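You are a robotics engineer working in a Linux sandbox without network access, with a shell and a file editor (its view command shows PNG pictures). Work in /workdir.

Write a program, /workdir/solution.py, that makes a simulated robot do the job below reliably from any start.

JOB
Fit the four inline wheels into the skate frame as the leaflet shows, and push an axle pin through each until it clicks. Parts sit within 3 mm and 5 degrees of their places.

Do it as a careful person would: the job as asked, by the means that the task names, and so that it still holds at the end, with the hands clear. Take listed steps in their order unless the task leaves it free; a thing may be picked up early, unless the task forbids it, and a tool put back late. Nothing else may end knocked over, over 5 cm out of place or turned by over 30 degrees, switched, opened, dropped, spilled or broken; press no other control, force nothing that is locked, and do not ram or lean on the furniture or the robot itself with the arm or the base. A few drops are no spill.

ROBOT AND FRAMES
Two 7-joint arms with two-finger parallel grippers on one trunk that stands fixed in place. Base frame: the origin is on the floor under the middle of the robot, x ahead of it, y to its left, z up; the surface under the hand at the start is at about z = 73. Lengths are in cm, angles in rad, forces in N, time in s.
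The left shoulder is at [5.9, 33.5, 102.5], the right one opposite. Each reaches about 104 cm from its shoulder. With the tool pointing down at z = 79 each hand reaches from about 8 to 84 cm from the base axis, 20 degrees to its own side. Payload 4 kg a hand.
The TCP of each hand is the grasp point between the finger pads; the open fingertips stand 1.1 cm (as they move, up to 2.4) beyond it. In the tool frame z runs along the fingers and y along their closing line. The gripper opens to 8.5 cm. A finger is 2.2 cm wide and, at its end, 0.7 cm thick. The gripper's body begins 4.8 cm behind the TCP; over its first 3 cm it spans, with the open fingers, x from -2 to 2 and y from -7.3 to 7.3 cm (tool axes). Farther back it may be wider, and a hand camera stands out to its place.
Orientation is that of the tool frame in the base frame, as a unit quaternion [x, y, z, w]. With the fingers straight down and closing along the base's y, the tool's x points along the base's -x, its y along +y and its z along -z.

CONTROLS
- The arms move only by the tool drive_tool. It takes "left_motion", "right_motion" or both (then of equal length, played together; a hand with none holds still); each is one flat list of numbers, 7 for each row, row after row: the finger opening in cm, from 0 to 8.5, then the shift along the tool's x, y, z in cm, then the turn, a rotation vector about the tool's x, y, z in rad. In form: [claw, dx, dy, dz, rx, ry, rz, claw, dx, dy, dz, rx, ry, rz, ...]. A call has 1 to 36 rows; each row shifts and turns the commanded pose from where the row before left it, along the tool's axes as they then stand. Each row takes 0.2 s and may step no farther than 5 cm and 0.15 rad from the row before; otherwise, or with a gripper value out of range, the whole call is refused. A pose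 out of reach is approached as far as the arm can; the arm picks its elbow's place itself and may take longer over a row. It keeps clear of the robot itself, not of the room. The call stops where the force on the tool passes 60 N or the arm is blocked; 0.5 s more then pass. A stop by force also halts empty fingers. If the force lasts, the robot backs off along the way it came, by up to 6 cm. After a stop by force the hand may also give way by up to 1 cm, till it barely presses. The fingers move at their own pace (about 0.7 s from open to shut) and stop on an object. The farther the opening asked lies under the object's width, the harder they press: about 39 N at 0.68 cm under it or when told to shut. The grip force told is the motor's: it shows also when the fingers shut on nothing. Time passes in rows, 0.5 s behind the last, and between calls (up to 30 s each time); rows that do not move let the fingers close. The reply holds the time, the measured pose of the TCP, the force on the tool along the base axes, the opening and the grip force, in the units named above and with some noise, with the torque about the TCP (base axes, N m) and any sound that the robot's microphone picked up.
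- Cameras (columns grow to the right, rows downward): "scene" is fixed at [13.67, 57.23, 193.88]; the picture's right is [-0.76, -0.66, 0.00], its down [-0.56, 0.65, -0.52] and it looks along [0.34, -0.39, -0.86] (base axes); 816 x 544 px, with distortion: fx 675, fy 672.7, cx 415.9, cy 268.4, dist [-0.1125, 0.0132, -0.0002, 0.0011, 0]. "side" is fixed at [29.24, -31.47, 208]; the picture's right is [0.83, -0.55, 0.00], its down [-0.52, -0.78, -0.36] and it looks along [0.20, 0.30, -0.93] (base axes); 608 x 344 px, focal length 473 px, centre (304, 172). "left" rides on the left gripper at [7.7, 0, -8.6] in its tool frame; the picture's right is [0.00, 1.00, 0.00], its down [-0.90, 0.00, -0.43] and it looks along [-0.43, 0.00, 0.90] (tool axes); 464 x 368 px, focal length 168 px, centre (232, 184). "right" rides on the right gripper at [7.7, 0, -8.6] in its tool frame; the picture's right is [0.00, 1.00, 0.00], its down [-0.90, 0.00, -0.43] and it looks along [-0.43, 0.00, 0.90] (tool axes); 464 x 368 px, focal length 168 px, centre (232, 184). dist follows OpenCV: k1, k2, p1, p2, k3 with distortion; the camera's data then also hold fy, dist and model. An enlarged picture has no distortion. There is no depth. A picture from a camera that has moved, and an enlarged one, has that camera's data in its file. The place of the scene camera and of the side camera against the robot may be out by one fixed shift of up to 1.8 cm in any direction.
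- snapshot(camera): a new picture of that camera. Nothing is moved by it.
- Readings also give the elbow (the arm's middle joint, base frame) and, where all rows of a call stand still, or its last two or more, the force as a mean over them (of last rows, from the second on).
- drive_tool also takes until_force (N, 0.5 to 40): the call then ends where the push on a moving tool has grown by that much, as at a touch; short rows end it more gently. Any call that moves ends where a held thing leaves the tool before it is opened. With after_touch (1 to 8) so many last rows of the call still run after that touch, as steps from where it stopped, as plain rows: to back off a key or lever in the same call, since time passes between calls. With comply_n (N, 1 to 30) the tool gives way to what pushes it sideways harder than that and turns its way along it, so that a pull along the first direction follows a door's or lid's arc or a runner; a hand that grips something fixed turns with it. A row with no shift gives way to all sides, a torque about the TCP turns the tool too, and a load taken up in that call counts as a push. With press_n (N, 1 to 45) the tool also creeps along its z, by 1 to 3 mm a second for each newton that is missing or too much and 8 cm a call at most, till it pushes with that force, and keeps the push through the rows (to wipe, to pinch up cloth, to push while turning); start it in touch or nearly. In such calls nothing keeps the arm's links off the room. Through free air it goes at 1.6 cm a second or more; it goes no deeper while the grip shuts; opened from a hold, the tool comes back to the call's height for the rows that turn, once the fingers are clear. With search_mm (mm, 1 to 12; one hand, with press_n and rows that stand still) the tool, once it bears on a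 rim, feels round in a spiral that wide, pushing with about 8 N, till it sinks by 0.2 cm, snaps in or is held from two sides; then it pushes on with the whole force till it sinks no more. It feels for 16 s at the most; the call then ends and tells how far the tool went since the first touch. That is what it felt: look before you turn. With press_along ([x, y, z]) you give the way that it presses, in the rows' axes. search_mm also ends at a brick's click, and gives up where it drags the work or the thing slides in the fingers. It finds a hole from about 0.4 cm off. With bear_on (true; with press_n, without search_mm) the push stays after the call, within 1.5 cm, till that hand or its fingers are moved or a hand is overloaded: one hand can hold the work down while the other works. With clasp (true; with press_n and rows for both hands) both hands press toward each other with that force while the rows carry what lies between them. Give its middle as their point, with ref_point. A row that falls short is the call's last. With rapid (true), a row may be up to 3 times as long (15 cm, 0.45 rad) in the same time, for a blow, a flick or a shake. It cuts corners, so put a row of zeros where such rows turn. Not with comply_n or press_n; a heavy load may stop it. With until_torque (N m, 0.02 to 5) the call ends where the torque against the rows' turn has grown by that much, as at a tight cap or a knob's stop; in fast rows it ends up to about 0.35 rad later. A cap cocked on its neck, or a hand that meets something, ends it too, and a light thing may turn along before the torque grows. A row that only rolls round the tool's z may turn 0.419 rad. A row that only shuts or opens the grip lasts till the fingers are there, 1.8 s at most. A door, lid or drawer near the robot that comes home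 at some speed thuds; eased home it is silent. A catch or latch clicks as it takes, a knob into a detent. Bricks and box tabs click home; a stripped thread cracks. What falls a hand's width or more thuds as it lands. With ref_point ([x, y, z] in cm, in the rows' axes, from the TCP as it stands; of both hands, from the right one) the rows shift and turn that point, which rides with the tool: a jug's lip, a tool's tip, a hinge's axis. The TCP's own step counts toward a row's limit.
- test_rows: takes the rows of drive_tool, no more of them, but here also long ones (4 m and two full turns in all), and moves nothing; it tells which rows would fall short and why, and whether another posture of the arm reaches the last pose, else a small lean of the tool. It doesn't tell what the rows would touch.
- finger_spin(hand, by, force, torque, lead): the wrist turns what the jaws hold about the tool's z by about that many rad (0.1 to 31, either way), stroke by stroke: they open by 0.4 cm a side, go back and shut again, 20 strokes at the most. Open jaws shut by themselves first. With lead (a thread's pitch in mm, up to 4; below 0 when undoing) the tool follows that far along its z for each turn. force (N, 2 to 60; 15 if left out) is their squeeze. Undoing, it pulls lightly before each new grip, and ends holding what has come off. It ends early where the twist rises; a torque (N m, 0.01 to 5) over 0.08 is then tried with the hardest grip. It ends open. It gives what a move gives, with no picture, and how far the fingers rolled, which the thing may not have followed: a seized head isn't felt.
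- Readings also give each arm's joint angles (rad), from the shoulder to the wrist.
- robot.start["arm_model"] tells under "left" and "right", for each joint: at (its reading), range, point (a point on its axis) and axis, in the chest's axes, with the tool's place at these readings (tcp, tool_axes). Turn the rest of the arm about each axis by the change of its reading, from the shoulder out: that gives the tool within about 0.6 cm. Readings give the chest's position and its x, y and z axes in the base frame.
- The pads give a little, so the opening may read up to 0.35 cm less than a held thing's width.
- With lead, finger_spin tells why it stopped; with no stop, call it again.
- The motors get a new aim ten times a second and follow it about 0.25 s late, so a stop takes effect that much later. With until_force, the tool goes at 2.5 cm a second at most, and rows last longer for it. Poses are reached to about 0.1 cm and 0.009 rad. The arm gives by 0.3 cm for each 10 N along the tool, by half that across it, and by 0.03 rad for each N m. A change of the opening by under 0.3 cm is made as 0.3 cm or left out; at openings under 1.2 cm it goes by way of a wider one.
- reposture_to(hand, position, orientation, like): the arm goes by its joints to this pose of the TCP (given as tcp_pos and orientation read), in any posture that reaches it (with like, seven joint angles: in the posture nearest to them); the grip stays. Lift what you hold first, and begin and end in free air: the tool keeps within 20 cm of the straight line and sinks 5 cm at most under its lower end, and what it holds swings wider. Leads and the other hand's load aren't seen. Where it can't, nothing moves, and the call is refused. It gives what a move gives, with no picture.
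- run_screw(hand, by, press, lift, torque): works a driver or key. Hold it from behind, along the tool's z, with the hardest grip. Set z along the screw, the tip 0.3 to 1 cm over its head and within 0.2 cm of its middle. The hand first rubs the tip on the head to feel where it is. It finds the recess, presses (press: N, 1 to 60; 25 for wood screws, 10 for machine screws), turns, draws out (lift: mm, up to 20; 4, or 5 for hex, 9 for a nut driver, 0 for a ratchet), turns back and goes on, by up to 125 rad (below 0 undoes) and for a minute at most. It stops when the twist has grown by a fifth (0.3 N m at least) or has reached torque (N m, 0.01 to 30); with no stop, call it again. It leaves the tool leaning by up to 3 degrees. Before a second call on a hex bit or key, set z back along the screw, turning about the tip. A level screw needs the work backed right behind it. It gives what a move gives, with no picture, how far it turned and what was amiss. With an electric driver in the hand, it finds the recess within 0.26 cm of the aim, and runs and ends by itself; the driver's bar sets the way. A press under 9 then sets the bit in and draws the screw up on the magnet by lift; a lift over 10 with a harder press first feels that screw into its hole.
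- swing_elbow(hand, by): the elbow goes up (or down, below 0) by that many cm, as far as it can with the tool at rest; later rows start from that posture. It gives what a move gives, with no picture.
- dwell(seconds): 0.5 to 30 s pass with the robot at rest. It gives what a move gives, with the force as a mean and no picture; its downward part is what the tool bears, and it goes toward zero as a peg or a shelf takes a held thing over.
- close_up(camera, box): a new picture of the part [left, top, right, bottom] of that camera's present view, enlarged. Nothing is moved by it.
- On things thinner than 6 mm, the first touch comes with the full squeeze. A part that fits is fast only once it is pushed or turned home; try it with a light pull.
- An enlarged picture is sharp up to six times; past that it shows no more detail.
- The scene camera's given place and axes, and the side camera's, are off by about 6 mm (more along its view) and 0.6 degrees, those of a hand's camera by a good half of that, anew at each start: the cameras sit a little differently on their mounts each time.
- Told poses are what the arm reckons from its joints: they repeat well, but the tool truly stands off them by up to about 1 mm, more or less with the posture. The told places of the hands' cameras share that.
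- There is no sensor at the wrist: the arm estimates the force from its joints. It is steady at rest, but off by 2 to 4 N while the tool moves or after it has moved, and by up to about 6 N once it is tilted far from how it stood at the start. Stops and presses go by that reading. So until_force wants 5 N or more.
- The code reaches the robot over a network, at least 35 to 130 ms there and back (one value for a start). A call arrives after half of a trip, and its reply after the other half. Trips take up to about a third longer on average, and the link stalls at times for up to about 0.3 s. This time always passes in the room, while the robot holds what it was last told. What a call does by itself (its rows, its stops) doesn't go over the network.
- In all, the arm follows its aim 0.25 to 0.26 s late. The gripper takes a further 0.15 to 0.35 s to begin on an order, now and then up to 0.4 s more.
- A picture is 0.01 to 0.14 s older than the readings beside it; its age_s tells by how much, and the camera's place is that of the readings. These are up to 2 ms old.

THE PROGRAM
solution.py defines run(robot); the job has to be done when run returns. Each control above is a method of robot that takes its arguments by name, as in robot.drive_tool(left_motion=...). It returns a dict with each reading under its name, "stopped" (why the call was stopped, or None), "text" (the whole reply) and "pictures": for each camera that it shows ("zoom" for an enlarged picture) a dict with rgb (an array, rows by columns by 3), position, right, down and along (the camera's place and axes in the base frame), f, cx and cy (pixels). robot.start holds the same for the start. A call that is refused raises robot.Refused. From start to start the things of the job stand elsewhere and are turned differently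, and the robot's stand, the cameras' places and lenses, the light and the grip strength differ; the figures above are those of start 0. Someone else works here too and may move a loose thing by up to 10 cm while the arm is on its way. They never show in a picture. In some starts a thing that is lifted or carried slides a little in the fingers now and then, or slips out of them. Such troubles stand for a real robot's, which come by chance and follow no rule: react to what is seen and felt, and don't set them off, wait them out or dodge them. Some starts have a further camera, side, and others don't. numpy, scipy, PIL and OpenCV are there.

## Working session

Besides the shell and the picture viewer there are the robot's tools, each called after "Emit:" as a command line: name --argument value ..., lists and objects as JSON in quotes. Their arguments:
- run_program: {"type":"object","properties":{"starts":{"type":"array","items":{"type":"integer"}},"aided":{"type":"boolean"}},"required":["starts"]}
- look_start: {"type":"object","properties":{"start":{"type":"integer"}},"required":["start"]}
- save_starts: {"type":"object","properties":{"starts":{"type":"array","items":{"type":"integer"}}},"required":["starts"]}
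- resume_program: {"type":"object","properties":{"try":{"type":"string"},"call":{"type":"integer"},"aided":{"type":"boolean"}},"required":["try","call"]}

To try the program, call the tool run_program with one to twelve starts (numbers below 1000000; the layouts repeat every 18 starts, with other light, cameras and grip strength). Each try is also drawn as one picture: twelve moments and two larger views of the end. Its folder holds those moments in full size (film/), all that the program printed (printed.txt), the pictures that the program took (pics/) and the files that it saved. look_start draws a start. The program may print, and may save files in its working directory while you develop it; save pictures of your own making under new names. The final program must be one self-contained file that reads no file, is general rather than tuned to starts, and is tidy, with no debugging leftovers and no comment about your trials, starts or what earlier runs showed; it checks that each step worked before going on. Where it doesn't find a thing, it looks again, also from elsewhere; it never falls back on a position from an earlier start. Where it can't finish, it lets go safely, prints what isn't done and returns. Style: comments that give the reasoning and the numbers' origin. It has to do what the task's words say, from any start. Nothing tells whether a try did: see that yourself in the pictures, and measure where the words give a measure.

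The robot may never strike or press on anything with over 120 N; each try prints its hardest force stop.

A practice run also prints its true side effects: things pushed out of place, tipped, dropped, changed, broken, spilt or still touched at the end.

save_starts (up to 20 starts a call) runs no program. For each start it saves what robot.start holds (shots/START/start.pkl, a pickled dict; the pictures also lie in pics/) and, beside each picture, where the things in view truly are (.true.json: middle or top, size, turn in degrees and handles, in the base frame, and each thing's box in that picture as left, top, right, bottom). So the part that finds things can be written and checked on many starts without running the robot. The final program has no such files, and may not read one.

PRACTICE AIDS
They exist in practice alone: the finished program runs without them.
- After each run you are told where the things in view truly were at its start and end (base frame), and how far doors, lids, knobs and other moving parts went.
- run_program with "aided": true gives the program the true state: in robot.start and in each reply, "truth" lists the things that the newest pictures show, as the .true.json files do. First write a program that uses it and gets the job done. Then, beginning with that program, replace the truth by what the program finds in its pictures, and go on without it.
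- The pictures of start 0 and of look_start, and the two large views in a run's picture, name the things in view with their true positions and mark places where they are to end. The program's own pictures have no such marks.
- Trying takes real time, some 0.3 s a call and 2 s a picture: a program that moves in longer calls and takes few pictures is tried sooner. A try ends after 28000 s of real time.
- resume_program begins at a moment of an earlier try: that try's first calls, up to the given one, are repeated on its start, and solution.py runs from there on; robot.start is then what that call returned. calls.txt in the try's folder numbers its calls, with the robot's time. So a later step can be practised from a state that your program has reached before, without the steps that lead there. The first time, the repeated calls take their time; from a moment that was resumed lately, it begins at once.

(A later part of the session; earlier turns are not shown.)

```bash
cd /workdir && cat src/6_job.py
```

```text
# ---------------------------------------------------------------- the job

# The leaflet's steps 2 and 3: orange wheels into the end slots, then teal ones between them.
COLOUR_AT = {SLOTS[0]: "orange", SLOTS[3]: "orange", SLOTS[1]: "teal", SLOTS[2]: "teal"}
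EASY_TILT = 0.45
STAND_OFF = 0.9             # of a pin's tip from the wall, for the last look
FREE_DEPTH = 2.05           # a pin slides in by 1.2 cm at least and by this much at most before its lock resists
TRIES, TRIES_PER_GRIP = 16, 3


def on_board(parts, stand, board):
    """What loose parts stand in, as poses with their boxes, and the board under them if all four are known."""
    fixtures = [(part, stand) for part in parts]
    if len(parts) == 4:
        fixtures.append((Pose(np.mean([part.p for part in parts], axis=0), parts[0].R), board))
    return fixtures


class Job:
    def __init__(self, robot):
        self.robot = robot
        self.arms = self.left, self.right = Arm(robot, "left"), Arm(robot, "right")
        self.wheel_arm, self.pin_arm = self.arms
        self.leaflet = self.frame = self.bare = None
        self.loose = {"orange": [], "teal": [], "pin": []}      # where the loose parts were last seen
        self.fixtures, self.empty_holders, self.failed_grips = [], [], []
        self.wheels_in, self.pins_in, self.pins_home = [], [], []       # by their holes

    # ---- reaching

    def gaps(self, points, frame, holes):
        """How far points lie from the table and all on it, with the frame there and wheels at those holes."""
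        boxes = [(frame, WALLS), (frame, PLATE), (self.leaflet, SHEET), *self.fixtures]
        wheels = self.loose["orange"] + self.loose["teal"] + [slot(frame, hole) for hole in holes]
        return np.min([points[:, 2] - TABLE, *(gaps_to_box(points, *thing) for thing in boxes),
                       *(gaps_to_wheel(points, wheel) for wheel in wheels)], axis=0)

    def hand_room(self, tool, frame, holes):
        return (self.gaps(tool.world(HAND_BALLS[:, :3]), frame, holes) - HAND_BALLS[:, 3]).min()

    def finger_room(self, tool, *openings):
        points = np.concatenate([finger_points(opening) for opening in openings])
        return self.gaps(tool.world(points), self.frame, self.wheels_in).min()

    def make_way_for(self, arm):
        for other in self.arms:
            if other is not arm:
                other.park()
        arm.rise()

    def approach(self, arm, poses_for, styles, drawback=lambda *style: 0):
        """Picks the easiest style in which poses_for(*style) can be reached, and hovers over its first pose."""
        def route(style):
            poses = poses_for(*style)
            return [arm.lifted(poses[0]), *poses]

        def cost(style):
            poses = route(style)
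            spans, twists = np.transpose([arm.posture(pose) for pose in poses])
            if spans.max() > FULL_SPAN - 0.8 or spans.min() < LEAST_SPAN:
                return np.inf
            room = min(self.hand_room(pose, self.frame, self.wheels_in) for pose in poses)
            # In radians of lean: a nearly straight arm is soft, and a wrist near its stop has no play.
            return (np.linalg.norm(poses[1].lean_and_yaw()[0]) + 0.06 * max(0, spans.max() - 69)
                    + max(0, abs(twists - np.pi).max() - 2.7) + 0.015 * abs(twists[0] - arm.twist)
                    + 0.1 * max(0, 2.5 - room) + drawback(*style)) if room > 0.5 else np.inf

        self.make_way_for(arm)
        for price, style in sorted(((cost(style), style) for style in styles), key=lambda option: option[0])[:24]:
            spins = arm.plan(route(style)) if price < np.inf else None
            if spins:
                arm.cruise(route(style)[0], spins[0])
                return style
        raise OutOfReach(f"the {arm.name} hand finds no way to its goal")

    def over_frame(self, arm, poses_for, styles):
        """Like approach, for poses that go by the frame, which is looked at from there."""
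        blind = []      # styles in which too little of the frame showed, though it had not moved
        for _ in range(4):
            before = self.frame
            style = self.approach(arm, poses_for, styles, lambda *style: sum(distance(style, b) < 0.25 for b in blind))
            if self.see_frame(arm) < 1.5:
                return style
            if distance(self.frame.p, before.p) < 1:
                blind.append(style)
        raise Trouble("the frame is not where it was seen")

    # ---- looking about

    def overviews(self, arm):
        """Wide views: from where the hand is, then from several places over the table."""
        self.make_way_for(arm)
        yield arm.look()
        for x, y in ((55, 24), (56, 2), (52, 44), (50, -16), (64, 22)):
            arm.travel([x, y * arm.side, 104], OVERVIEW_PITCH, 0.0)
            yield arm.look()

    def survey(self):
        """Calibrates the hand cameras and finds the leaflet, the frame, the parts and the bare table."""
        views = []
        for arm in self.arms:
            arm.calibrate([[55, y * arm.side, 104] for y in (24, 32, 18)])
            arm.gains = white_balance(arm.picture())
            views.append(arm.look())
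        scene = self.robot.snapshot(camera="scene")["pictures"]["scene"]
        self.leaflet, _ = find_leaflet([*views, View(scene, gains=white_balance(scene))])
        self.bare = np.any([(sample(view.mask("wood"), view.project(TABLE_MAP)) > 0.5)
                            & view.inside(view.project(TABLE_MAP)) & view.sees(TABLE_MAP) for view in views], axis=0)
        for colour in ("orange", "teal"):
            self.loose[colour] = sorted(find_wheels(views[0], colour, self.leaflet)[:2], key=lambda wheel: wheel.p[0])
        wheels = self.loose["orange"] + self.loose["teal"]
        # A wide view shows the red heads; which way the shafts point takes an enlarged one.
        heads = [blob.middle + 4 * CUBE for blob in find_blobs(views[1], "pin", PIN_Z, self.leaflet)
                 if all(distance(blob.middle, wheel.p) > 5 for wheel in wheels)]
        self.loose["pin"] = find_pins(self.right.look(np.concatenate(heads)), self.leaflet)[:4] if heads else []
        self.fixtures = on_board(wheels, HOLDER, WHEEL_BOARD) + on_board(self.loose["pin"], REST, PIN_BOARD)
        self.frame = self.frame_in(itertools.chain(views, self.overviews(self.left)))

    def frame_in(self, views):
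        for view in views:
            frame = find_frame(view, self.leaflet)
            if frame:
                return frame
        raise Trouble("the frame is out of sight")

    def see_frame(self, arm):
        """Takes the frame's pose from a new picture. Returns how far its holes are from where they were."""
        before = self.frame
        view = arm.look(before.world(np.r_[PLATE, CHANNEL]))
        frame, share = fit_frame(view, before, 0.6, [hole for hole in SLOTS if hole not in self.pins_in])
        if share < 0.62:
            frame = self.frame_in(self.overviews(arm))
            # It has been pushed, not turned about, so its label still faces the same way.
            self.frame = Pose(frame.p, part_axes(before.yaw + wrap(2 * (frame.yaw - before.yaw)) / 2))
            return np.inf
        self.frame = frame
        holes = box(SLOTS, [0], [0])
        return distance(frame.world(holes), before.world(holes)).max()

    def find_label(self):
        """Turns the frame's axes so that +y is the side with the size label.

        The print is legible only from 40 degrees or more off the vertical. A labelled wall's contrast
        is about 3 or more, a plain one's about 1 or less.
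        """
        def side(flip):
            return Pose(self.frame.p, part_axes(self.frame.yaw + flip))

        def vantage(flip, out):
            return [Pose(side(flip).world([0, out, CLEAR_Z - HOLE_Z]), tool_axes(side(flip).yaw - np.pi / 2))]

        contrasts = {}
        for arm in (self.left, self.right, self.left):
            styles = [(flip, out) for flip in (0, np.pi) if flip not in contrasts for out in (15, 17)]
            if not styles:
                break
            try:
                flip, _ = self.over_frame(arm, vantage, styles)
            except OutOfReach:
                continue
            view = arm.look(side(flip).world(box((-4, 4), [WALL], (-4, -2))))
            contrasts[flip] = label_contrast(view, side(flip))
            if not 1.2 < contrasts[flip] < 2.4:
                break
        if not contrasts:
            raise Trouble("neither wall of the frame can be seen from the side")
        self.frame = side(max((0, np.pi), key=lambda flip: contrasts.get(flip, 1.7)))

    # ---- finding parts that have fallen or been moved

    def known(self, kind):
        """The outlines of the parts of a kind that are accounted for, loose or fitted."""
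        if kind == "pin":
            fitted = [box((hole - 1, hole + 1), (WALL, WALL + 1.5), (-1, 1)) for hole in self.pins_in]
            return [pin.world(1.2 * HEAD) for pin in self.loose[kind]] + [self.frame.world(head) for head in fitted]
        fitted = [slot(self.frame, hole) for hole in self.wheels_in if COLOUR_AT[hole] == kind]
        return [wheel.world(1.1 * WHEEL) for wheel in self.loose[kind] + fitted]

    def search(self, arm, kind):
        """Looks about until all the parts of a kind are accounted for, or there is nowhere left to look."""
        def complete():
            return len(self.known(kind)) >= (4 if kind == "pin" else 2)

        if complete():
            return
        self.see_frame(arm)
        tried = []
        for view in self.overviews(arm):
            view.blinds += self.known(kind)
            places = [blob.middle for blob in find_blobs(view, kind, TABLE + 2, self.leaflet)]
            for place in sorted(places, key=lambda place: distance(place, self.frame.p)):
                if all(distance(place, other) > 1.5 for other in tried):
                    tried.append(place)
                    with contextlib.suppress(OutOfReach):
                        self.examine(arm, kind, place)
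                    if complete():
                        return

    def two_views(self, arm, place):
        """Enlarged views of a place from well apart, with the frame as little in the way as may be."""
        def vantage(yaw, tilt):
            return [holding(tool_axes(yaw, tilt), np.array([2, 0, 15]), place)]

        def drawback(*style):
            eye = vantage(*style)[0].world(MOUNT.p)
            return (hidden(eye, place + box((-2, 0, 2), (-2, 0, 2), [-1]), self.frame, CHANNEL).mean()
                    + 2 * any(distance(eye, view.pose.p) < 9 for view in views))

        views = []
        for _ in range(2):
            self.approach(arm, vantage, itertools.product(YAWS, (-0.5, -0.25, 0, 0.25, 0.5)), drawback)
            views.append(arm.look(place + 5.5 * CUBE))
        return views

    def examine(self, arm, kind, place):
        """Notes a part near that place, if there is one: as fitted if it is in its place, else as the next to take."""
        views = self.two_views(arm, place)
        for view in views:
            view.blinds += self.known(kind)
        blobs, middle = match_blobs(views, kind, place, self.leaflet)
        if not blobs:
            return
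        if kind == "pin":
            part, share = locate_pin(blobs, middle)
            along, out, up = self.frame.local(middle)
            holes = [hole for hole in SLOTS if np.hypot(along - hole, up) < 0.7 and 0 < out < WALL + SHAFT_LENGTH]
        else:
            part, share = locate_wheel(blobs, middle, kind, self.frame)
            holes = [hole for hole in SLOTS if COLOUR_AT[hole] == kind and share > 0.5
                     and distance(slot(self.frame, hole).p, part.p) < 0.5]
        fitted = self.pins_in if kind == "pin" else self.wheels_in
        if holes:
            fitted += [hole for hole in holes if hole not in fitted]
        elif share > 0.5 and part.p[2] > TABLE:
            self.loose[kind].insert(0, part)

    # ---- moving the frame within reach

    def strain(self, frame):
        """The greatest lean of a hand that the remaining work would need with the frame there."""
        ways = -np.sin(TILTS)[:, None] * frame.R[:, 0] + np.cos(TILTS)[:, None] * UP
        needs = [(self.left, [hole, 0, CEILING + WHEEL_RADIUS - HOLE_Z], HELD_WHEEL.p[2])
                 for hole in SLOTS if hole not in self.wheels_in]
        needs += [(self.right, [hole, out, CLEAR_Z - HELD_PIN.p[2] - HOLE_Z], HELD_PIN.p[2])
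                  for hole in SLOTS if hole not in self.pins_home for out in (0, 7)]
        worst = 0.0
        for arm, place, lever in needs:      # each cm that even the best lean leaves wanting counts as 0.5 rad
            spans = distance(frame.world(place) + (lever + WRIST_TO_TCP) * ways, arm.shoulder)
            worst = max(worst, (abs(TILTS) + 0.5 * np.maximum(0, spans - (FULL_SPAN - 2))).min())
        return worst

    def crowding(self, frame):
        """By how many cm the right hand would lack room, at the end holes or at the loose pins."""
        tools = [laying(frame.world([hole, WALL + SHAFT_LENGTH + STAND_OFF, 0]), frame.yaw - np.pi / 2, HELD_PIN, 0)
                 for hole in (SLOTS[0], SLOTS[3])]
        tools += [laying(pin.p, pin.yaw, HELD_PIN, 0) for pin in self.loose["pin"]]
        return max(0, 1.5 - min(self.hand_room(tool, frame, SLOTS) for tool in tools))

    def better_place(self):
        """The least shift and turn of the frame over bare table that makes the work easy, or None."""
        def trouble(frame):
            return 40 * max(0, self.strain(frame) - 0.8 * EASY_TILT) + 4 * self.crowding(frame)

        if self.strain(self.frame) < EASY_TILT and self.crowding(self.frame) < 0.7:
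            return None
        self.bare |= (abs(self.frame.local(TABLE_MAP)[..., :2]) < (15, 6.5)).all(-1)
        free = ndimage.binary_erosion(ndimage.binary_closing(self.bare))
        for part in itertools.chain(*self.loose.values()):
            free &= distance(TABLE_MAP[..., :2], part.p[:2]) > 4
        foot = box(np.linspace(-13, 13, 14), np.linspace(-5, 5, 6), [0])
        options = []
        for dx, dy, spin in box(np.arange(-12, 12.1, 1.5), np.arange(-12, 12.1, 1.5), np.arange(-0.45, 0.46, 0.15)):
            way = [Pose(self.frame.p + [s * dx, s * dy, 0], part_axes(self.frame.yaw + s * spin)) for s in (0.5, 1)]
            cells = np.concatenate([frame.world(foot) for frame in way]) - TABLE_MAP[0, 0]
            if ndimage.map_coordinates(free, cells.T[:2], order=0).all():
                options.append((trouble(way[1]) + 0.4 * np.hypot(dx, dy) + 3 * abs(spin), way[1]))
        price, place = min(options, key=lambda option: option[0], default=(np.inf, None))
        return place if price < trouble(self.frame) - 0.5 else None

    def make_room(self):
        """Slides the frame nearer if the hands could not work on it where it stands."""
        place = self.better_place()
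        if not place:
            return
        arm = min((arm for arm in self.arms if not arm.load), key=lambda arm: distance(arm.shoulder, self.frame.p))
< truncated lines 286-295 >
...(arm.lifted(start))
        if arm.creep(start, 9) > 0.6:
            raise Trouble("the fingers met something on their way round the frame")
        arm.grip(0)
        if abs(arm.opening - 2 * WALL) < 0.4:
            for goal in slide:
                if arm.drive(between(arm.aim, goal, arm.spin_to(goal), 0.4, 0.03) + [goal]):
                    break
        arm.grip(6.5)
        arm.aim = arm.pose
        arm.rise()
        self.frame = place
        self.see_frame(arm)

    # ---- taking parts

    def take(self, arm, kind):
        """Takes the next loose part of a kind, in the easiest way for which there is room."""
        def drawback(grip):
            # The touch of a fingertip is harmless, so lack of room only counts against a grip.
            room = self.finger_room(grip.tool, grip.opening, grip.width)
            room_aside = self.finger_room(grip.tool.shifted(0.6 * UP), grip.opening)
            failures = sum(distance(grip.tool.world(5 * CUBE), tool.world(5 * CUBE)).max() < 1.5
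                           for tool in self.failed_grips)
            return grip.price + 10 * max(0, -room) + max(0, 0.6 - room_aside) + failures

        name = kind if kind == "pin" else f"{kind} wheel"
        if not self.loose[kind]:
            raise OutOfReach(f"the {arm.name} hand finds no loose {name}")
        part = seen = self.loose[kind].pop(0)
        grips = pin_grips(part) if kind == "pin" else face_grips(part) + tyre_grips(part)
        grip, = self.approach(arm, lambda grip: [grip.tool], [(grip,) for grip in grips], drawback)
        arm.grip(grip.opening)
        for capture in (1.0, 0.4):      # from the hover, and again with the fingertips just over the part
            if kind == "pin":
                view = arm.look(seen.world(np.r_[HEAD, SHAFT]))
                seen, share = fit_pin([view], seen, [0.5, 0.5, 0.05, 0.15, 0.01], 0.65 * capture)
            else:
                view = arm.look(seen.world(1.3 * WHEEL))
                seen, share = fit_wheel([view], kind, BASE, seen, [1, 1, 0.05, 0.1, 0.02], capture, self.frame)
            if share < 0.5:
                raise Trouble(f"the {name} is not where it was seen")
            tool = seen.carry(part.relative(grip.tool))
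            arm.settle(tool.shifted((3 if kind == "pin" else 4.4) * UP))
        self.failed_grips.append(tool)
        if arm.creep(tool, 8) > 0.35:
            raise Trouble(f"the fingers met something beside the {name}")
        arm.grip(0)
        closed = arm.opening
        if abs(closed - grip.width) > 0.3:
            arm.grip(grip.opening)
            raise Trouble(f"the fingers shut to {closed:.1f} cm, not on the {name}'s {grip.width} cm")
        self.failed_grips.clear()
        if kind != "pin" and abs(seen.p[2] - WHEEL_Z) < 0.3 and abs(seen.rise) < 0.1:
            self.empty_holders.append(Pose(seen.p, part_axes(seen.yaw)).at_height(WHEEL_Z))
        arm.load = replace(grip, tool=tool)
        arm.rise()

    def see_holder(self, arm, holder):
        """Where the seat of an empty holder is now, or None. It is pictured beside the held wheel."""
        def vantage(yaw):
            return [holding(tool_axes(yaw), np.array([7, 0, 13]), holder.p)]

        def looks(view, pose):
            return [(pose.world(HOLDER), "wood", 120, view.sees)]

        self.approach(arm, vantage, [(yaw,) for yaw in YAWS])
        view = arm.look(holder.world(1.4 * HOLDER))
        found, counts = fit_part([view], BASE, holder, looks, [1, 1, 0.02, 0.1, 0.005], 0.8)
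        return found if support(counts) > 0.5 else None

    def lay_on_table(self, arm):
        """Lays the held part down as it was lifted, but for a turn, where there is room all round to take it again."""
        def poses(spot, yaw):
            axes = turn(yaw * UP) @ grip.tool.R
            lowest = (np.r_[grip.outline(), finger_points(grip.width)] @ axes[2]).min()
            return [Pose(spot - [*(axes @ grip.held.p)[:2], lowest], axes)]

        grip = arm.load
        inland = ndimage.distance_transform_edt(ndimage.binary_closing(self.bare))[::4, ::4]
        spots = TABLE_MAP[::4, ::4][inland > 5]
        spots = spots[self.gaps(spots + 8 * UP, self.frame, self.wheels_in) > 7.9]
        spots = sorted(spots, key=lambda spot: distance(spot, self.frame.p) + distance(spot, arm.shoulder))[:20]
        tool, = poses(*self.approach(arm, poses, itertools.product(spots, YAWS)))
        arm.move(tool.shifted(2 * UP))
        arm.creep(tool, 6)
        arm.release(grip.opening)
        arm.rise()

    def set_down(self, arm):
        """Frees a hand. A wheel is stood in a holder if one can be reached, where its faces can be gripped."""
        while arm.load.shape is WHEEL and self.empty_holders:
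            with contextlib.suppress(OutOfReach):
                seat = self.see_holder(arm, self.empty_holders.pop())
                if seat:
                    self.lower_wheel(arm, seat, HOLDER[:, 2].max())
                    self.wheel_arm, self.pin_arm = self.arms
                    return
        self.lay_on_table(arm)

    # ---- wheels

    def hover_over_slot(self, arm, hole):
        def poses(flip, tilt):
            return [laying(slot(self.frame, hole).p + 7 * UP, self.frame.yaw + np.pi / 2 + flip, HELD_WHEEL, tilt)]

        self.over_frame(arm, poses, EITHER_WAY)

    def lower_wheel(self, arm, seat, rim):
        """Lowers the wheel past a rim until the fingers nearly touch; the cradle below centres it as it sinks."""
        def tool(flip, roll):
            return laying(seat.p, seat.yaw + flip, grip.held, roll)

        def poses(*style):
            return [tool(*style).shifted(height * UP) for height in (entry + 0.7, 2)]

        def fall(*style):
            """How far over its seat the wheel has to be let go. The rim guides it from 0.9 cm under its entry on."""
            return next((height for height in np.arange(0.05, entry - 0.9, 0.15)
                         if self.finger_room(tool(*style).shifted(height * UP), grip.width, opening) > 0.2), np.inf)

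        grip = arm.load
        entry, opening = rim + WHEEL_RADIUS, grip.width + 0.8
        styles = [style for style in itertools.product((0, np.pi), np.radians(np.arange(-180, 180, 4)))
                  if abs(tool(*style).R[2, 1]) < 0.04 and tool(*style).R[2, 2] < 0.2]      # with the closing line level
        style = self.approach(arm, poses, styles, lambda *style: 0.2 * fall(*style))
        arm.settle(poses(*style)[0])
        if arm.creep(tool(*style).shifted(fall(*style) * UP), 14) > 0.9:       # rubbing along a wall takes up to 8 N
            raise Trouble("the wheel stuck above its seat")
        arm.release(opening)
        arm.rise()

    def seat_wheel(self, arm, hole):
        grip = arm.load
        self.hover_over_slot(arm, hole)
        view = arm.look(arm.pose.world(grip.held.world(1.3 * WHEEL)))
        view.blinds = []
        held, share = fit_wheel([view], COLOUR_AT[hole], arm.pose, grip.held, [0.5, 0.05, 0.5, 0.05, 0.05], 1.2)
        if share < 0.5:
            raise Trouble("the wheel cannot be made out in the fingers")
        grip.held = held
        self.lower_wheel(arm, slot(self.frame, hole), WALL_TOP)

    def is_seated(self, arm, hole):
        arm.claw = 5.0
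        self.hover_over_slot(arm, hole)
        place = slot(self.frame, hole)
        wheel, share = fit_wheel([arm.look(place.world(1.2 * WHEEL))], COLOUR_AT[hole], place, BASE,
                                 [0.1, 0.5, 0.5, 0.03, 0.03], 0.5, self.frame)
        return share > 0.5 and np.linalg.norm(wheel.p) < 0.5

    def mount_wheel(self, hole):
        arm = self.wheel_arm
        self.make_room()
        if not arm.load:
            self.search(arm, COLOUR_AT[hole])
            if hole in self.wheels_in:
                return
            self.take(arm, COLOUR_AT[hole])
        self.seat_wheel(arm, hole)
        if not self.is_seated(arm, hole):
            raise Trouble("the wheel is not seen in its seat")
        self.wheels_in.append(hole)

    # ---- pins

    def has_entered(self, arm, mouth):
        """Whether the held pin is in far enough to stay; one that is stuck may have pushed the frame away instead."""
        pin = arm.pose.carry(arm.load.held)
        ring, share = fit_ring(arm.look(mouth + 2 * CUBE), self.frame, mouth, pin, [0.1, 0.5, 0.01], 0.6)
        return share > 0.4 and SHAFT_LENGTH - pin.local(ring)[0] > 0.8

    def start_pin(self, arm, hole):
        """Slides the held pin through the near wall and into the wheel, as far as it goes freely."""
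        def tool(mouth, out, roll):
            # Half a millimetre high: the loose frame can rise to a pin, but cannot sink to one.
            place = mouth + self.frame.R @ [0, SHAFT_LENGTH + out, 0.05]
            return laying(place, self.frame.yaw - np.pi / 2, grip.held, roll)

        def tools(roll):
            return [tool(self.frame.world([hole, WALL, 0]), out, roll) for out in (STAND_OFF, -FREE_DEPTH)]

        grip = arm.load
        roll, = self.over_frame(arm, tools, [(tilt,) for tilt in TILTS])
        for _ in range(3):      # looks again whenever the look has called for a large correction
            before = tools(roll)[0]
            arm.move(before.at_height(arm.aim.p[2]))
            arm.move(before)
            view = arm.look(np.r_[arm.pose.world(grip.outline()), self.frame.world(RING + [hole, WALL, 0])])
            held, share = fit_held_pin(view, arm.pose, grip.held)
            mouth, ring_share = fit_ring(view, self.frame, self.frame.world([hole, WALL, 0]), arm.pose.carry(held),
                                         [0.3, 0.07, 0.1], 0.35)
            if share < 0.5 or ring_share < 0.5:
                raise Trouble("the pin or its hole cannot be made out")
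            grip.held = held
            if distance(tool(mouth, STAND_OFF, roll).p, before.p) < 0.6:
                break
        arm.settle(tool(mouth, 0.4, roll))
        arm.sounds = ""
        if FREE_DEPTH - arm.creep(tool(mouth, -FREE_DEPTH, roll), 8) < 1.1 or not self.has_entered(arm, mouth):
            arm.move(tool(mouth, STAND_OFF, roll), 0.5)
            raise Trouble("the pin stuck at the mouth of its hole")
        arm.release(3.6)
        self.pins_in.append(hole)
        arm.rise()

    def pin_gap(self, arm, hole):
        """How far the pin's head stands off the wall, or None if no pin is seen in that hole."""
        def looks(view, pin):
            return [(pin.world(HEAD), "red", 90, view.sees)]

        view = arm.look(self.frame.world(box((hole - 1, hole + 1), (WALL, WALL + 4.5), (-1, 1))))
        axis = self.frame.carry(Pose([hole, WALL, 0], part_axes(-np.pi / 2)))
        fits = [fit_part([view], axis, BASE.shifted([-gap, 0, 0]), looks, [0.5, 0.1, 0.03, 0.02, 0.02], 0.4)
                for gap in np.arange(0, 3.1, 0.6)]
        pin, counts = max(fits, key=lambda found: support(found[1]))
        return -pin.p[0] if support(counts) > 0.4 else None

    def click_pin(self, arm, hole):
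        """Squeezes the pin home between its head and the far wall.

        Its lock takes some 20 N, and the loose frame would slide away from half that push.
        """
        home = 2 * WALL + HEAD_LENGTH
        span = home + SHAFT_LENGTH - FREE_DEPTH
        arm.claw = OPEN
        style = self.over_frame(arm, lambda *style: [pinch_grip(self.frame, hole, span, *style)], EITHER_WAY)
        gap = self.pin_gap(arm, hole)
        if gap is None:
            self.pins_in.remove(hole)
            raise Trouble("the pin is not in its hole")
        start = pinch_grip(self.frame, hole, home + gap, *style)
        arm.claw = min(OPEN, home + gap + 1.5)
        arm.settle(start.shifted(4 * UP))
        if arm.creep(start, 8) > 0.5:
            raise Trouble("the fingers met something beside the pin's head")
        arm.grip(home + gap + 0.3)
        openings = list(np.repeat(np.linspace(home + gap, home, 6), 2))
        # The fingers press only as hard as they are asked to shut beyond what they hold.
        arm.drive([pinch_grip(self.frame, hole, opening, *style) for opening in openings],
                  [opening - 0.5 for opening in openings])
        arm.grip(0)
        arm.grip(home + 2.5)
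        arm.rise()
        self.see_frame(arm)
        gap = self.pin_gap(arm, hole)
        if gap is None or gap > (0.25 if "snap" in arm.sounds else 0.08):
            raise Trouble("the pin has not clicked home")
        self.pins_home.append(hole)

    def mount_pin(self, hole):
        arm = self.pin_arm
        self.make_room()
        if not arm.load and hole not in self.pins_in:
            self.search(arm, "pin")
        if hole not in self.pins_in:
            if not arm.load:
                self.take(arm, "pin")
            self.start_pin(arm, hole)
        self.click_pin(arm, hole)

    # ---- the whole

    def attempt(self, step, *args):
        """Runs a step; after trouble it clears the parts and begins the step again from what is seen.

        A grip that keeps failing is given up for a fresh one. The left hand is for the wheels and
        the right one for the pins, but they swap when a fallen part takes one beyond its reach.
        """
        self.wheel_arm, self.pin_arm = self.arms
        patience = TRIES_PER_GRIP
        for _ in range(TRIES):
            try:
                for arm in self.arms:
                    arm.rise()
                    if arm.flipped:
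                        self.make_way_for(arm)
                        arm.reposture()
                    if arm.load and patience <= 0:
                        self.set_down(arm)
                        patience = TRIES_PER_GRIP
                return step(*args)
            except (Trouble, self.robot.Refused) as trouble:
                print(f"Trouble: {trouble}.")
                patience -= 1
                if isinstance(trouble, OutOfReach):
                    self.wheel_arm, self.pin_arm, patience = self.pin_arm, self.wheel_arm, 0
                if not any(arm.load for arm in self.arms):
                    patience = TRIES_PER_GRIP
        raise Trouble("too many tries")

    def work(self):
        self.attempt(self.survey)
        self.attempt(self.find_label)
        for hole in COLOUR_AT:
            self.attempt(self.mount_wheel, hole)
        for hole in SLOTS:
            self.attempt(self.mount_pin, hole)

    def withdraw(self):
        for arm in self.arms:
            if arm.load:
                self.set_down(arm)
            arm.park()


def run(robot):
    job = Job(robot)
    try:
        job.work()
        print("All four wheels are in the frame and all four pins have clicked home.")
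    except Trouble:
        print(f"Not done: {4 - len(job.wheels_in)} wheels are not in the frame "
              f"and {4 - len(job.pins_home)} pins have not clicked home.")
    with contextlib.suppress(Trouble):
        job.attempt(job.withdraw)
```

```bash
cd /workdir && cat src/2_vision.py src/3_finders.py
```

```text
# ---------------------------------------------------------------- pictures

# Where a hand camera nominally sits, in tool axes; its own axes are right, down and along.
MOUNT = Pose([7.69, 0.0, -8.6], np.array([[0, 1, 0], [-0.9028, 0, -0.4301], [-0.4301, 0, 0.9028]]).T)
HAND_PICTURE, HAND_FOCUS = np.array([464, 368]), 168.0
# Ranges of hue in degrees and of saturation, once the table's wood is balanced to WOOD. Wood and
# orange share a hue and differ by saturation (about 0.4 against 0.8).
COLOURS = {"blue": (212, 245, 0.2, 1), "teal": (150, 200, 0.35, 1), "orange": (12, 34, 0.64, 1),
           "red": (-20, 12, 0.45, 1), "wood": (22, 48, 0.2, 0.64)}
WOOD = np.array([175.0, 147.0, 108.0])


def sample(image, uv):
    """Reads an image at pixel places (any shape, ending in 2); pixel centres lie at halves."""
    values = cv2.remap(image, np.float32(uv - 0.5).reshape(-1, uv.shape[-2], 2), None,
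                       cv2.INTER_LINEAR, borderMode=cv2.BORDER_REPLICATE)
    return values.reshape(uv.shape[:-1] + image.shape[2:])


class View:
    """A picture, free of distortion, with the camera that took it and the solids known to be in its way."""

    def __init__(self, picture, pose=None, gains=1.0, blinds=()):
        rgb = np.float32(picture["rgb"] * gains)
        self.f, self.centre = picture["f"], np.array([picture["cx"], picture["cy"]])
        if "dist" in picture:
            lens, square = (np.array([[self.f, 0, picture["cx"]], [0, fy, picture["cy"]], [0, 0, 1]])
                            for fy in (picture["fy"], self.f))
            rgb = cv2.undistort(rgb, lens, np.array(picture["dist"]), None, square)
        self.rgb = cv2.GaussianBlur(rgb, (0, 0), 0.6)
        self.size = np.array(rgb.shape[1::-1])
        self.pose = pose or Pose(picture["position"], np.array([picture[k] for k in ("right", "down", "along")]).T)
        self.blinds, self.masks = list(blinds), {}

    def project(self, points):
        d = self.pose.local(points)
        return self.centre + self.f * d[..., :2] / np.maximum(d[..., 2:], 1.0)

    def on_level(self, uv, z):
        rays = np.c_[(uv - self.centre) / self.f, np.ones(len(uv))] @ self.pose.R.T
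        return self.pose.p + rays * ((z - self.pose.p[2]) / np.minimum(rays[:, 2:], -0.05))

    def inside(self, uv):
        return ((uv > 3) & (uv < self.size - 3)).all(-1)

    def mask(self, colour):
        if colour not in self.masks:
            low, high, least, most = COLOURS[colour]
            hue, saturation, value = cv2.split(cv2.cvtColor(self.rgb, cv2.COLOR_RGB2HSV))
            self.masks[colour] = np.float32(((hue - low) % 360 < high - low) & (value > 25)
                                            & (saturation > least) & (saturation <= most))
        return self.masks[colour]

    def shadow(self, solids):
        """The pixels that convex solids cover, with a margin of 3 pixels."""
        covered = np.zeros(self.size[::-1], np.float32)
        for points in solids:
            cv2.fillConvexPoly(covered, cv2.convexHull(np.int32(self.project(points))), 1)
        return cv2.dilate(covered, np.ones((7, 7)))

    def sees(self, points, past=()):
        """Which points are neither behind the hand nor behind the given solids."""
        return sample(self.shadow([*self.blinds, *past]), self.project(points)) < 0.5

    def share(self, colour, points, past=()):
        """The share of those points that can be seen at which the picture has that colour."""
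        uv = self.project(points)
        values = sample(self.mask(colour), uv)[self.inside(uv) & self.sees(points, past)]
        return values.sum() / max(len(values), 1)

    def patches(self, colour, z, leaflet):
        """Patches of a colour, laid onto the level z, as (points, area in cm2), the largest first.

        The leaflet's print and the pads' reflections show the same colours and are left out.
        """
        mask = self.mask(colour) * (1 - self.shadow([*self.blinds, leaflet.world(SHEET)]))
        bridge = 1 + int(0.3 * self.f / (self.pose.p[2] - z))        # a highlight splits a patch by 0.3 cm
        labels = cv2.connectedComponents(cv2.dilate(np.uint8(mask), np.ones((bridge, bridge))))[1] * (mask > 0)
        found = []
        for k, area in enumerate(ndimage.find_objects(labels), 1):
            uv = np.argwhere(labels[area] == k)[:, ::-1] + [area[1].start + 0.5, area[0].start + 0.5]
            points = self.on_level(uv, z)
            depth = self.pose.local(points)[:, 2]
            if len(uv) > 5 and np.hypot(*points.mean(0)[:2]) < 100:       # farther off is the room, not the work
                found.append((points, (depth ** 3).sum() / self.f ** 2 / (self.pose.p[2] - z)))
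        return sorted(found, key=lambda patch: -patch[1])


def white_balance(picture):
    """Gains that take the table's wood, the bulk of what lies ahead of the hands, to a standard colour."""
    view = View(picture)
    uv = view.project(box(np.arange(48, 78), np.arange(-40, 41), [TABLE]))
    wood = sample(view.rgb, uv)[view.inside(uv) & (sample(view.mask("wood"), uv) > 0.9)]
    return WOOD / np.median(wood, axis=0) if len(wood) > 100 else 1.0


def outline(uv, count):
    """Evenly spaced spots on the convex hull of uv: a function that picks them, and outward normals."""
    first = cv2.convexHull(np.float32(uv), returnPoints=False)[:, 0]
    second = np.roll(first, -1)
    side = uv[second] - uv[first]
    length = np.linalg.norm(side, axis=1) + 1e-9
    spots = (np.arange(count) + 0.5) / count * length.sum()
    k = np.searchsorted(np.cumsum(length), spots)
    share = ((np.cumsum(length)[k] - spots) / length[k])[:, None]
    return (lambda p: p[first[k]] * share + p[second[k]] * (1 - share)), side[k, ::-1] * [1, -1] / length[k, None]


def find_edges(view, uv, normals, colour, reach, fringe):
    """How far along each normal the best edge lies, and whether there is one.

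    A colour's edge must have that colour `fringe` pixels inside and not outside (a glossy rim looks
    grey); a "dark" edge brightens outward; any other name takes any edge.
    """
    t = np.arange(-reach - fringe, reach + fringe + 0.1, 0.5)
    line = uv[:, None] + t[:, None] * normals[:, None]
    aside = normals[:, None, ::-1] * [1, -1]
    profile = sum(sample(view.rgb, line + k * aside) for k in (-1, 0, 1)) / 3
    slope = 2 * ndimage.gaussian_filter1d(profile, 1.2, axis=1, order=1, mode="nearest")
    strength = np.maximum(slope.mean(2), 0) if colour == "dark" else np.sqrt((slope ** 2).mean(2))
    score = strength * np.exp(-0.5 * (t / (reach + 1)) ** 2)
    if colour in COLOURS:
        within = sample(view.mask(colour), line)
        if colour == "blue":        # glare and screws rob the foot of its colour; there the wood outside it will do
            within -= sample(view.mask("wood"), line)
        score *= np.roll(within, 2 * fringe, 1) - np.roll(within, -2 * fringe, 1) > 0.5
    score *= (strength >= np.roll(strength, 1, 1)) & (strength > np.roll(strength, -1, 1)) & (abs(t) <= reach)
    k = np.clip(score.argmax(1), 1, len(t) - 2)
    a, b, c = (strength[np.arange(len(k)), k + j] for j in (-1, 0, 1))
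    # A slope under 2.5 grey levels a pixel is grain.
    return t[k] + 0.25 * (a - c) / np.minimum(a - 2 * b + c, -1e-9), score.max(1) > 2.5


def fit(views, solids, start, spread, capture):
    """Moves convex solids until their outlines lie on the pictures' edges.

    solids(view, x) lists, for the parameters x, each solid's points, its colour, the number of spots
    to use and a test for spots that can be seen (None for all). `spread` is the doubt about `start`.
    Edges are sought within `capture` cm at first and ever closer. Returns x and, for each solid, how
    many spots found their edge and how many could be seen.
    """
    start, spread = np.array(start, float), np.array(spread, float)
    x = start.copy()
    for reach_cm in [*np.geomspace(capture, 0.06, 7), 0.06]:
        slopes, errors, widths, counts = [], [], [], []
        for view in views:
            variants = [solids(view, x + nudge) for nudge in [0 * x, *np.diag(spread * 1e-3)]]
            for (points, colour, count, shown), *nudged in zip(*variants):
                pick, normals = outline(view.project(points), count)
                uv = view.project(pick(points))
                use = view.inside(uv) & (shown(pick(points)) if shown else True)
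                scale = view.f / distance(points.mean(0), view.pose.p)
                reach = np.ceil(max(2.5, reach_cm * scale))
                offset, found = find_edges(view, uv, normals, colour, reach, max(3, round(0.12 * scale)))
                found &= use
                slopes.append(np.array([((view.project(pick(other[0])) - uv) * normals).sum(1)[found]
                                        for other in nudged]).T * 1e3)
                errors.append(offset[found])
                widths.append(np.full(found.sum(), reach / 3))
                counts.append([(abs(offset[found]) < max(1.5, 0.06 * scale)).sum(), use.sum()])
        slope, error, width = map(np.concatenate, (slopes, errors, widths))
        step = np.zeros(len(x))
        for _ in range(8):      # least squares, reweighted so that stray edges count for little
            weighted = slope.T * 2 / (width ** 2 + (error - slope @ step) ** 2)
            step = np.linalg.solve(weighted @ slope + np.eye(len(x)), weighted @ error + (start - x) / spread)
        x += step * spread
    return x, np.array(counts)


def support(counts, least=40):
    """The share of an outline that found its edge; fewer than `least` spots prove little."""
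    hits, seen = counts.sum(0)
    return hits / max(seen, least)


# ---------------------------------------------------------------- finding things

def calibrate(pictures, opening):
    """A hand camera's true place in tool axes, from the outlines of the hand's own pads, and its support.

    The told place is off by some 3 mm, more than a pin's tip forgives.
    """
    def mount(x):
        return Pose(MOUNT.world(x[:3]), MOUNT.R @ turn(x[3:]))

    def solids(view, x):
        def against_room(points):       # elsewhere a pad lies against the finger's own links
            across, _, along = mount(x).world(MOUNT.local(points)).T
            return (along > fingertip(opening) - 1) | ((across < -1) & (along > fingertip(opening) - 3.5))
        return [(MOUNT.world(mount(x).local(pad(opening, side))), "dark", 120, against_room) for side in (-1, 1)]

    x, counts = fit([View(p, MOUNT) for p in pictures], solids, np.zeros(6), [0.3] * 3 + [0.006] * 3, 0.8)
    return mount(x), min(support(counts[k::2]) for k in (0, 1))


def find_leaflet(views):
    """The pose that best has paper just inside the sheet's rim and table just outside it, and its score."""
    across, up = np.linspace(-20, 20, 15), np.linspace(1, 29, 15)
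    inner = np.r_[box([0], across, [1]), box([0], (-20, 20), up)]
    outer = np.r_[box([-1.3], across, [-0.7]), box([0], (-23, 23), up / 2)]     # higher up there is floor behind it
    papers = []
    for view in views:      # paper is bright and a quarter bluer than wood; what is hidden counts for nothing
        red, green, blue = cv2.split(view.rgb / WOOD)
        paper = np.float32(((blue > 1.25 * red) & (green > 0.7)) - 0.5) * (1 - view.shadow(view.blinds))
        papers.append(cv2.GaussianBlur(np.pad(paper[1:-1, 1:-1], 1), (0, 0), 1.5))

    def best(xs, ys, yaws):
        feet, axes = box(xs, ys, [TABLE]), [part_axes(yaw, -SHEET_LEAN) for yaw in yaws]
        scores = np.array([sum(sign * sample(paper, view.project(feet[:, None] + rim @ R.T)).mean(1)
                               for view, paper in zip(views, papers) for sign, rim in ((1, inner), (-1, outer)))
                           for R in axes])
        i, j = np.unravel_index(scores.argmax(), scores.shape)
        return Pose(feet[j], axes[i]), scores.max()

    rough, _ = best(np.arange(65, 110, 1.0), np.arange(-36, 37, 2.0), np.arange(-0.66, 0.67, 0.06))
    fine = np.linspace(-1, 1, 9)
    return best(rough.p[0] + 1.5 * fine, rough.p[1] + 3 * fine, rough.yaw + 0.08 * fine)


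def fit_frame(view, guess, capture, open_holes=()):
    """Fits the blue foot and, in a slanting view, the rings on the near wall. Returns (pose, support).

    The foot's long sides would also fit a frame that has slid lengthwise, so its ends are judged apart,
    or the rings where the ends are hidden. Wood where the foot or the channel should be rules a fit out.
    """
    _, aside, above = guess.local(view.pose.p)
    holes = open_holes if abs(aside) - WALL > 0.3 * above else ()
    tyres = cv2.dilate(view.mask("orange") + view.mask("teal"), np.ones((5, 5)))      # a fallen wheel may hide an edge

    def solids(view, x):
        frame = Pose(x[:3], part_axes(x[3]))

        def shown(points, at_ends):
            return (view.sees(points, [frame.world(CHANNEL)]) & (sample(tyres, view.project(points)) < 0.5)
                    & ((abs(frame.local(points)[:, 0]) > 11.99) == at_ends))
        return ([(frame.world(PLATE), "blue", 240, lambda points: shown(points, False))]
                + [(frame.world(end), "blue", 150, lambda points: shown(points, True)) for end in PLATE_ENDS]
                + [(frame.world(RING + [hole, np.sign(aside) * WALL, 0]), "dark", 32, view.sees) for hole in holes])

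    x, counts = fit([view], solids, [*guess.p[:2], HOLE_Z, guess.yaw], [1, 1, 0.05, 0.1], capture)
    frame = Pose(x[:3], part_axes(x[3]))
    lengthwise = counts[1:3] if counts[1:3, 1].sum() >= 10 else counts[1:]
    along = np.arange(-11.7, 12, 0.6)
    foot = view.share("wood", frame.world(box(along, np.arange(-4.2, 4.3, 0.4), PLATE[-1:, 2])), [frame.world(CHANNEL)])
    mouth = view.share("wood", frame.world(box(along, (-0.8, 0, 0.8), [WALL_TOP])))
    return frame, min(support(counts[:1], 15), support(lengthwise, 5)) * (foot < 0.1 and mouth < 0.6)


def find_frame(view, leaflet):
    """The frame, up to a half turn, or None.

    A blue patch may be only a strip of the foot, so each of its corners is tried as the foot's corner.
    """
    fits = []
    for points, area in view.patches("blue", TABLE + 0.8, leaflet)[:3]:
        middle, (length, width), angle = cv2.minAreaRect(np.float32(points[:, :2]))
        yaw = np.radians(angle) + (width > length) * np.pi / 2
        spare = (np.ptp(PLATE, axis=0)[:2] - sorted((length, width), reverse=True)) / 2
        if area > 15 and spare.min() > -2:
            patch = Pose([*middle, HOLE_Z], part_axes(yaw))
            fits += [fit_frame(view, Pose(patch.world(corner), patch.R), 1.2)
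                     for corner in box(*((-s, s) if s > 0.7 else (0,) for s in spare), [0])]
    frame, share = max(fits, key=lambda found: found[1], default=(None, 0))
    return frame if share > 0.62 else None


def label_contrast(view, frame):
    """How much more fine print the +y wall shows at its middle, where the size label is, than beside it."""
    along, z = np.meshgrid(np.arange(-3.4, 3.41, 0.05), np.arange(-0.3, 0.31, 0.05) - 2.8)
    wall = frame.world(np.stack([along, np.full_like(z, WALL), z], -1))
    grey = np.log(sample(view.rgb, view.project(wall)).mean(2) + 5)
    fine = ndimage.gaussian_filter(grey, 1) - ndimage.gaussian_filter(grey, (1, 6))
    return fine[abs(along) < 1.2].std() / (fine[abs(along) > 1.6].std() + 0.002)


def fit_part(views, base, guess, looks, spread, capture):
    """Fits a round part whose pose is given in the axes of `base`. Returns (pose, counts).

    looks(view, pose) lists its solids as fit wants them; `spread` is the doubt about its x, y, z, yaw and rise.
    """
    def pose(x):
        return Pose(x[:3], guess.R @ part_axes(*x[3:]))

    x, counts = fit(views, lambda view, x: looks(view, base.carry(pose(x))), [*guess.p, 0, 0], spread, capture)
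    return pose(x), counts


def near_seal(view, wheel, size=1.0):
    """The seal that faces the camera."""
    return wheel.world(SEAL * [np.sign(wheel.local(view.pose.p)[0]), size, size])


def fit_wheel(views, colour, base, guess, spread, capture, frame=None):
    """The tyre's outline gives the wheel's place; seen face on, only its seal tells how it leans."""
    def looks(view, wheel):
        def shown(points):
            return view.sees(points) & (~hidden(view.pose.p, points, frame, WALLS) if frame else True)

        facing = abs(unit(wheel.local(view.pose.p))[0]) > 0.4
        return [(wheel.world(WHEEL), colour, 160, shown),
                (near_seal(view, wheel), "red", 40, lambda points: shown(points) & facing)]

    wheel, counts = fit_part(views, base, guess, looks, spread, capture)
    return wheel, support(counts[::2])


def pin_about(head, yaw, rise):
    """The pose of a pin from the middle of its head."""
    return Pose(head + 0.6 * part_axes(yaw, rise)[:, 0], part_axes(yaw, rise))


def fit_pin(views, guess, spread, capture):
    """The head is fitted first and alone gives the support, since highlights on the shaft pass for its edges."""
    def head(view, pin):
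        return [(pin.world(HEAD), "red", 90, None)]

    def head_and_shaft(view, pin):
        return head(view, pin) + [(pin.world(SHAFT), "any", 60, lambda points: view.sees(points, [pin.world(HEAD)]))]

    rough, _ = fit_part(views, BASE, guess, head, spread, capture)
    pin, counts = fit_part(views, BASE, rough, head_and_shaft, spread, 0.15)
    return pin, support(counts[::2])


def fit_held_pin(view, tool, guess):
    """A pin in tool axes, and its support. The pads keep it in their middle plane, but it may slide and swing there.

    The pads mirror the head's sides and the wall mirrors the shaft, so the head's ends tell how far
    it has slid, and the tip how far it has swung.
    """
    def head(view, pin):
        return [(pin.world(HEAD), "red", 90, lambda points: abs(pin.local(points)[:, 1]) < 0.74)]

    def head_and_tip(view, pin):
        return head(view, pin) + [(pin.world(SHAFT), "any", 200, lambda points: pin.local(points)[:, 0] > 2.9)]

    slid, _ = fit_part([view], tool, guess, head, [0.003, 0.003, 0.5, 0.002, 0.002], 0.8)
    fits = [fit_part([view], tool, slid.carry(pin_about(np.array([-0.6, 0, 0]), 0, swing)), head_and_tip,
                     [0.15, 0.003, 0.3, 0.002, 0.03], 0.3) for swing in (0, -0.09, 0.09)]
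    # A swing is rare, so each degree of it has to be worth 0.6 more of the tip's 40 spots.
    pin, counts = max(fits, key=lambda found: found[1][1, 0] - 35 * distance(found[0].R[:, 0], guess.R[:, 0]))
    return pin, support(counts[:1], 30)


def fit_ring(view, frame, guess, pin, spread, capture):
    """The middle of a hole's black ring, seen past the pin before it, and its support."""
    def solids(view, x):
        return [(frame.world(RING + x), "dark", 60,
                 lambda points: view.sees(points, [pin.world(HEAD), pin.world(SHAFT)]))]

    x, counts = fit([view], solids, frame.local(guess), spread, capture)
    return frame.world(x), support(counts, 25)


class Blob:
    """The convex outline of a patch in its picture, and the point of its level that lies behind its middle."""

    def __init__(self, view, points):
        self.view, self.hull = view, cv2.convexHull(np.float32(view.project(points)))
        moments = cv2.moments(self.hull)
        self.area = moments["m00"] + 1e-9
        self.middle = view.on_level(np.array([[moments["m10"], moments["m01"]]]) / self.area, points[0, 2])[0]

    def overlap(self, solid):
        shape = cv2.convexHull(np.float32(self.view.project(solid)))
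        common = cv2.intersectConvexConvex(self.hull, shape)[0]
        return common / (self.area + cv2.contourArea(shape) - common)


def find_blobs(view, kind, z, leaflet):
    """Patches that could be a pin's head (2 cm2) or a wheel of that colour (14 to 38 cm2), if partly hidden."""
    colour, least, most = ("red", 0.6, 6) if kind == "pin" else (kind, 5, 90)
    return [Blob(view, points) for points, area in view.patches(colour, z, leaflet) if least < area < most]


def find_wheels(view, colour, leaflet):
    """The wheels of a colour that stand in their holders."""
    wheels = []
    for blob in find_blobs(view, colour, WHEEL_Z, leaflet):
        guess = max((Pose(blob.middle, part_axes(yaw)) for yaw in np.arange(0, np.pi, 0.1)),
                    key=lambda wheel: blob.overlap(wheel.world(WHEEL)))
        wheel, share = fit_wheel([view], colour, BASE, guess, [1, 1, 0.05, 0.1, 0.01], 0.8)
        if share > 0.55:
            wheels.append(wheel)
    return wheels


def shaft_yaw(views, head, rise):
    """The way in which a shaft leaves a head: bare steel has more blue in it than board or wood beside it."""
    yaws = np.arange(0, 2 * np.pi, 0.04)
    strip = box(np.arange(1.6, 3.5, 0.1), np.arange(-0.7, 0.71, 0.1), [0])
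    strips = np.array([head + strip @ part_axes(yaw, rise).T for yaw in yaws])
    blue = sum(sample(view.rgb[..., 2].copy(), view.project(strips)) for view in views).reshape(len(yaws), -1, 15)
    ridge = blue[..., 4:11].mean(2) - np.maximum(blue[..., :3].mean(2), blue[..., -3:].mean(2))
    return yaws[ndimage.gaussian_filter1d(np.percentile(ridge, 30, axis=1), 1.5, mode="wrap").argmax()]


def find_pins(view, leaflet):
    """The pins that lie on their rests."""
    fits = [fit_pin([view], pin_about(blob.middle, shaft_yaw([view], blob.middle, 0), 0),
                    [0.5, 0.5, 0.05, 0.05, 0.01], 0.4) for blob in find_blobs(view, "pin", PIN_Z, leaflet)]
    return [pin for pin, share in fits if share > 0.5]


def match_blobs(views, kind, place, leaflet):
    """The patches, one of each view, that show the same thing near a place, and where their rays meet."""
    def meeting(blobs):
        across = [np.eye(3) - np.outer(ray, ray) for ray in (unit(blob.middle - blob.view.pose.p) for blob in blobs)]
        point = np.linalg.solve(sum(across), sum(a @ blob.middle for a, blob in zip(across, blobs)))
        miss = sum(np.linalg.norm(a @ (point - blob.middle)) for a, blob in zip(across, blobs))
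        return 4 * miss + distance(point, place) + 10 * max(0, TABLE - point[2]), blobs, point

    pairs = itertools.product(*(find_blobs(view, kind, place[2], leaflet) for view in views))
    return min(map(meeting, pairs), key=lambda match: match[0], default=(0, None, None))[1:]


def locate_wheel(blobs, middle, colour, frame):
    """A wheel's pose, however it lies, and its support. One in a slot shows too little to guess from its outline."""
    def likeness(wheel):
        return sum(blob.overlap(wheel.world(WHEEL)) + 0.2 * blob.view.share("red", near_seal(blob.view, wheel, 0.8))
                   for blob in blobs)

    guesses = [Pose(middle, part_axes(yaw, rise)) for rise in np.arange(0, 1.6, 0.26)
               for yaw in np.arange(0, 2 * np.pi, 0.26 / np.cos(rise))]
    guesses = sorted(guesses, key=likeness)[-3:] + [slot(frame, hole) for hole in SLOTS
                                                    if distance(slot(frame, hole).p, middle) < 5]
    views = [blob.view for blob in blobs]
    return max((fit_wheel(views, colour, BASE, guess, [1, 1, 1, 0.2, 0.2], 1.0, frame) for guess in guesses),
               key=lambda found: found[1])


def locate_pin(blobs, middle):
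    """A pin's pose and its support. On a flat surface its shaft dips by 0.14 rad; on an edge, by more or less."""
    views = [blob.view for blob in blobs]
    return max((fit_pin(views, pin_about(middle, shaft_yaw(views, middle, rise), rise),
                        [0.5, 0.5, 0.5, 0.1, 0.15], 0.4) for rise in (-0.5, -0.14, 0.3)), key=lambda found: found[1])
```

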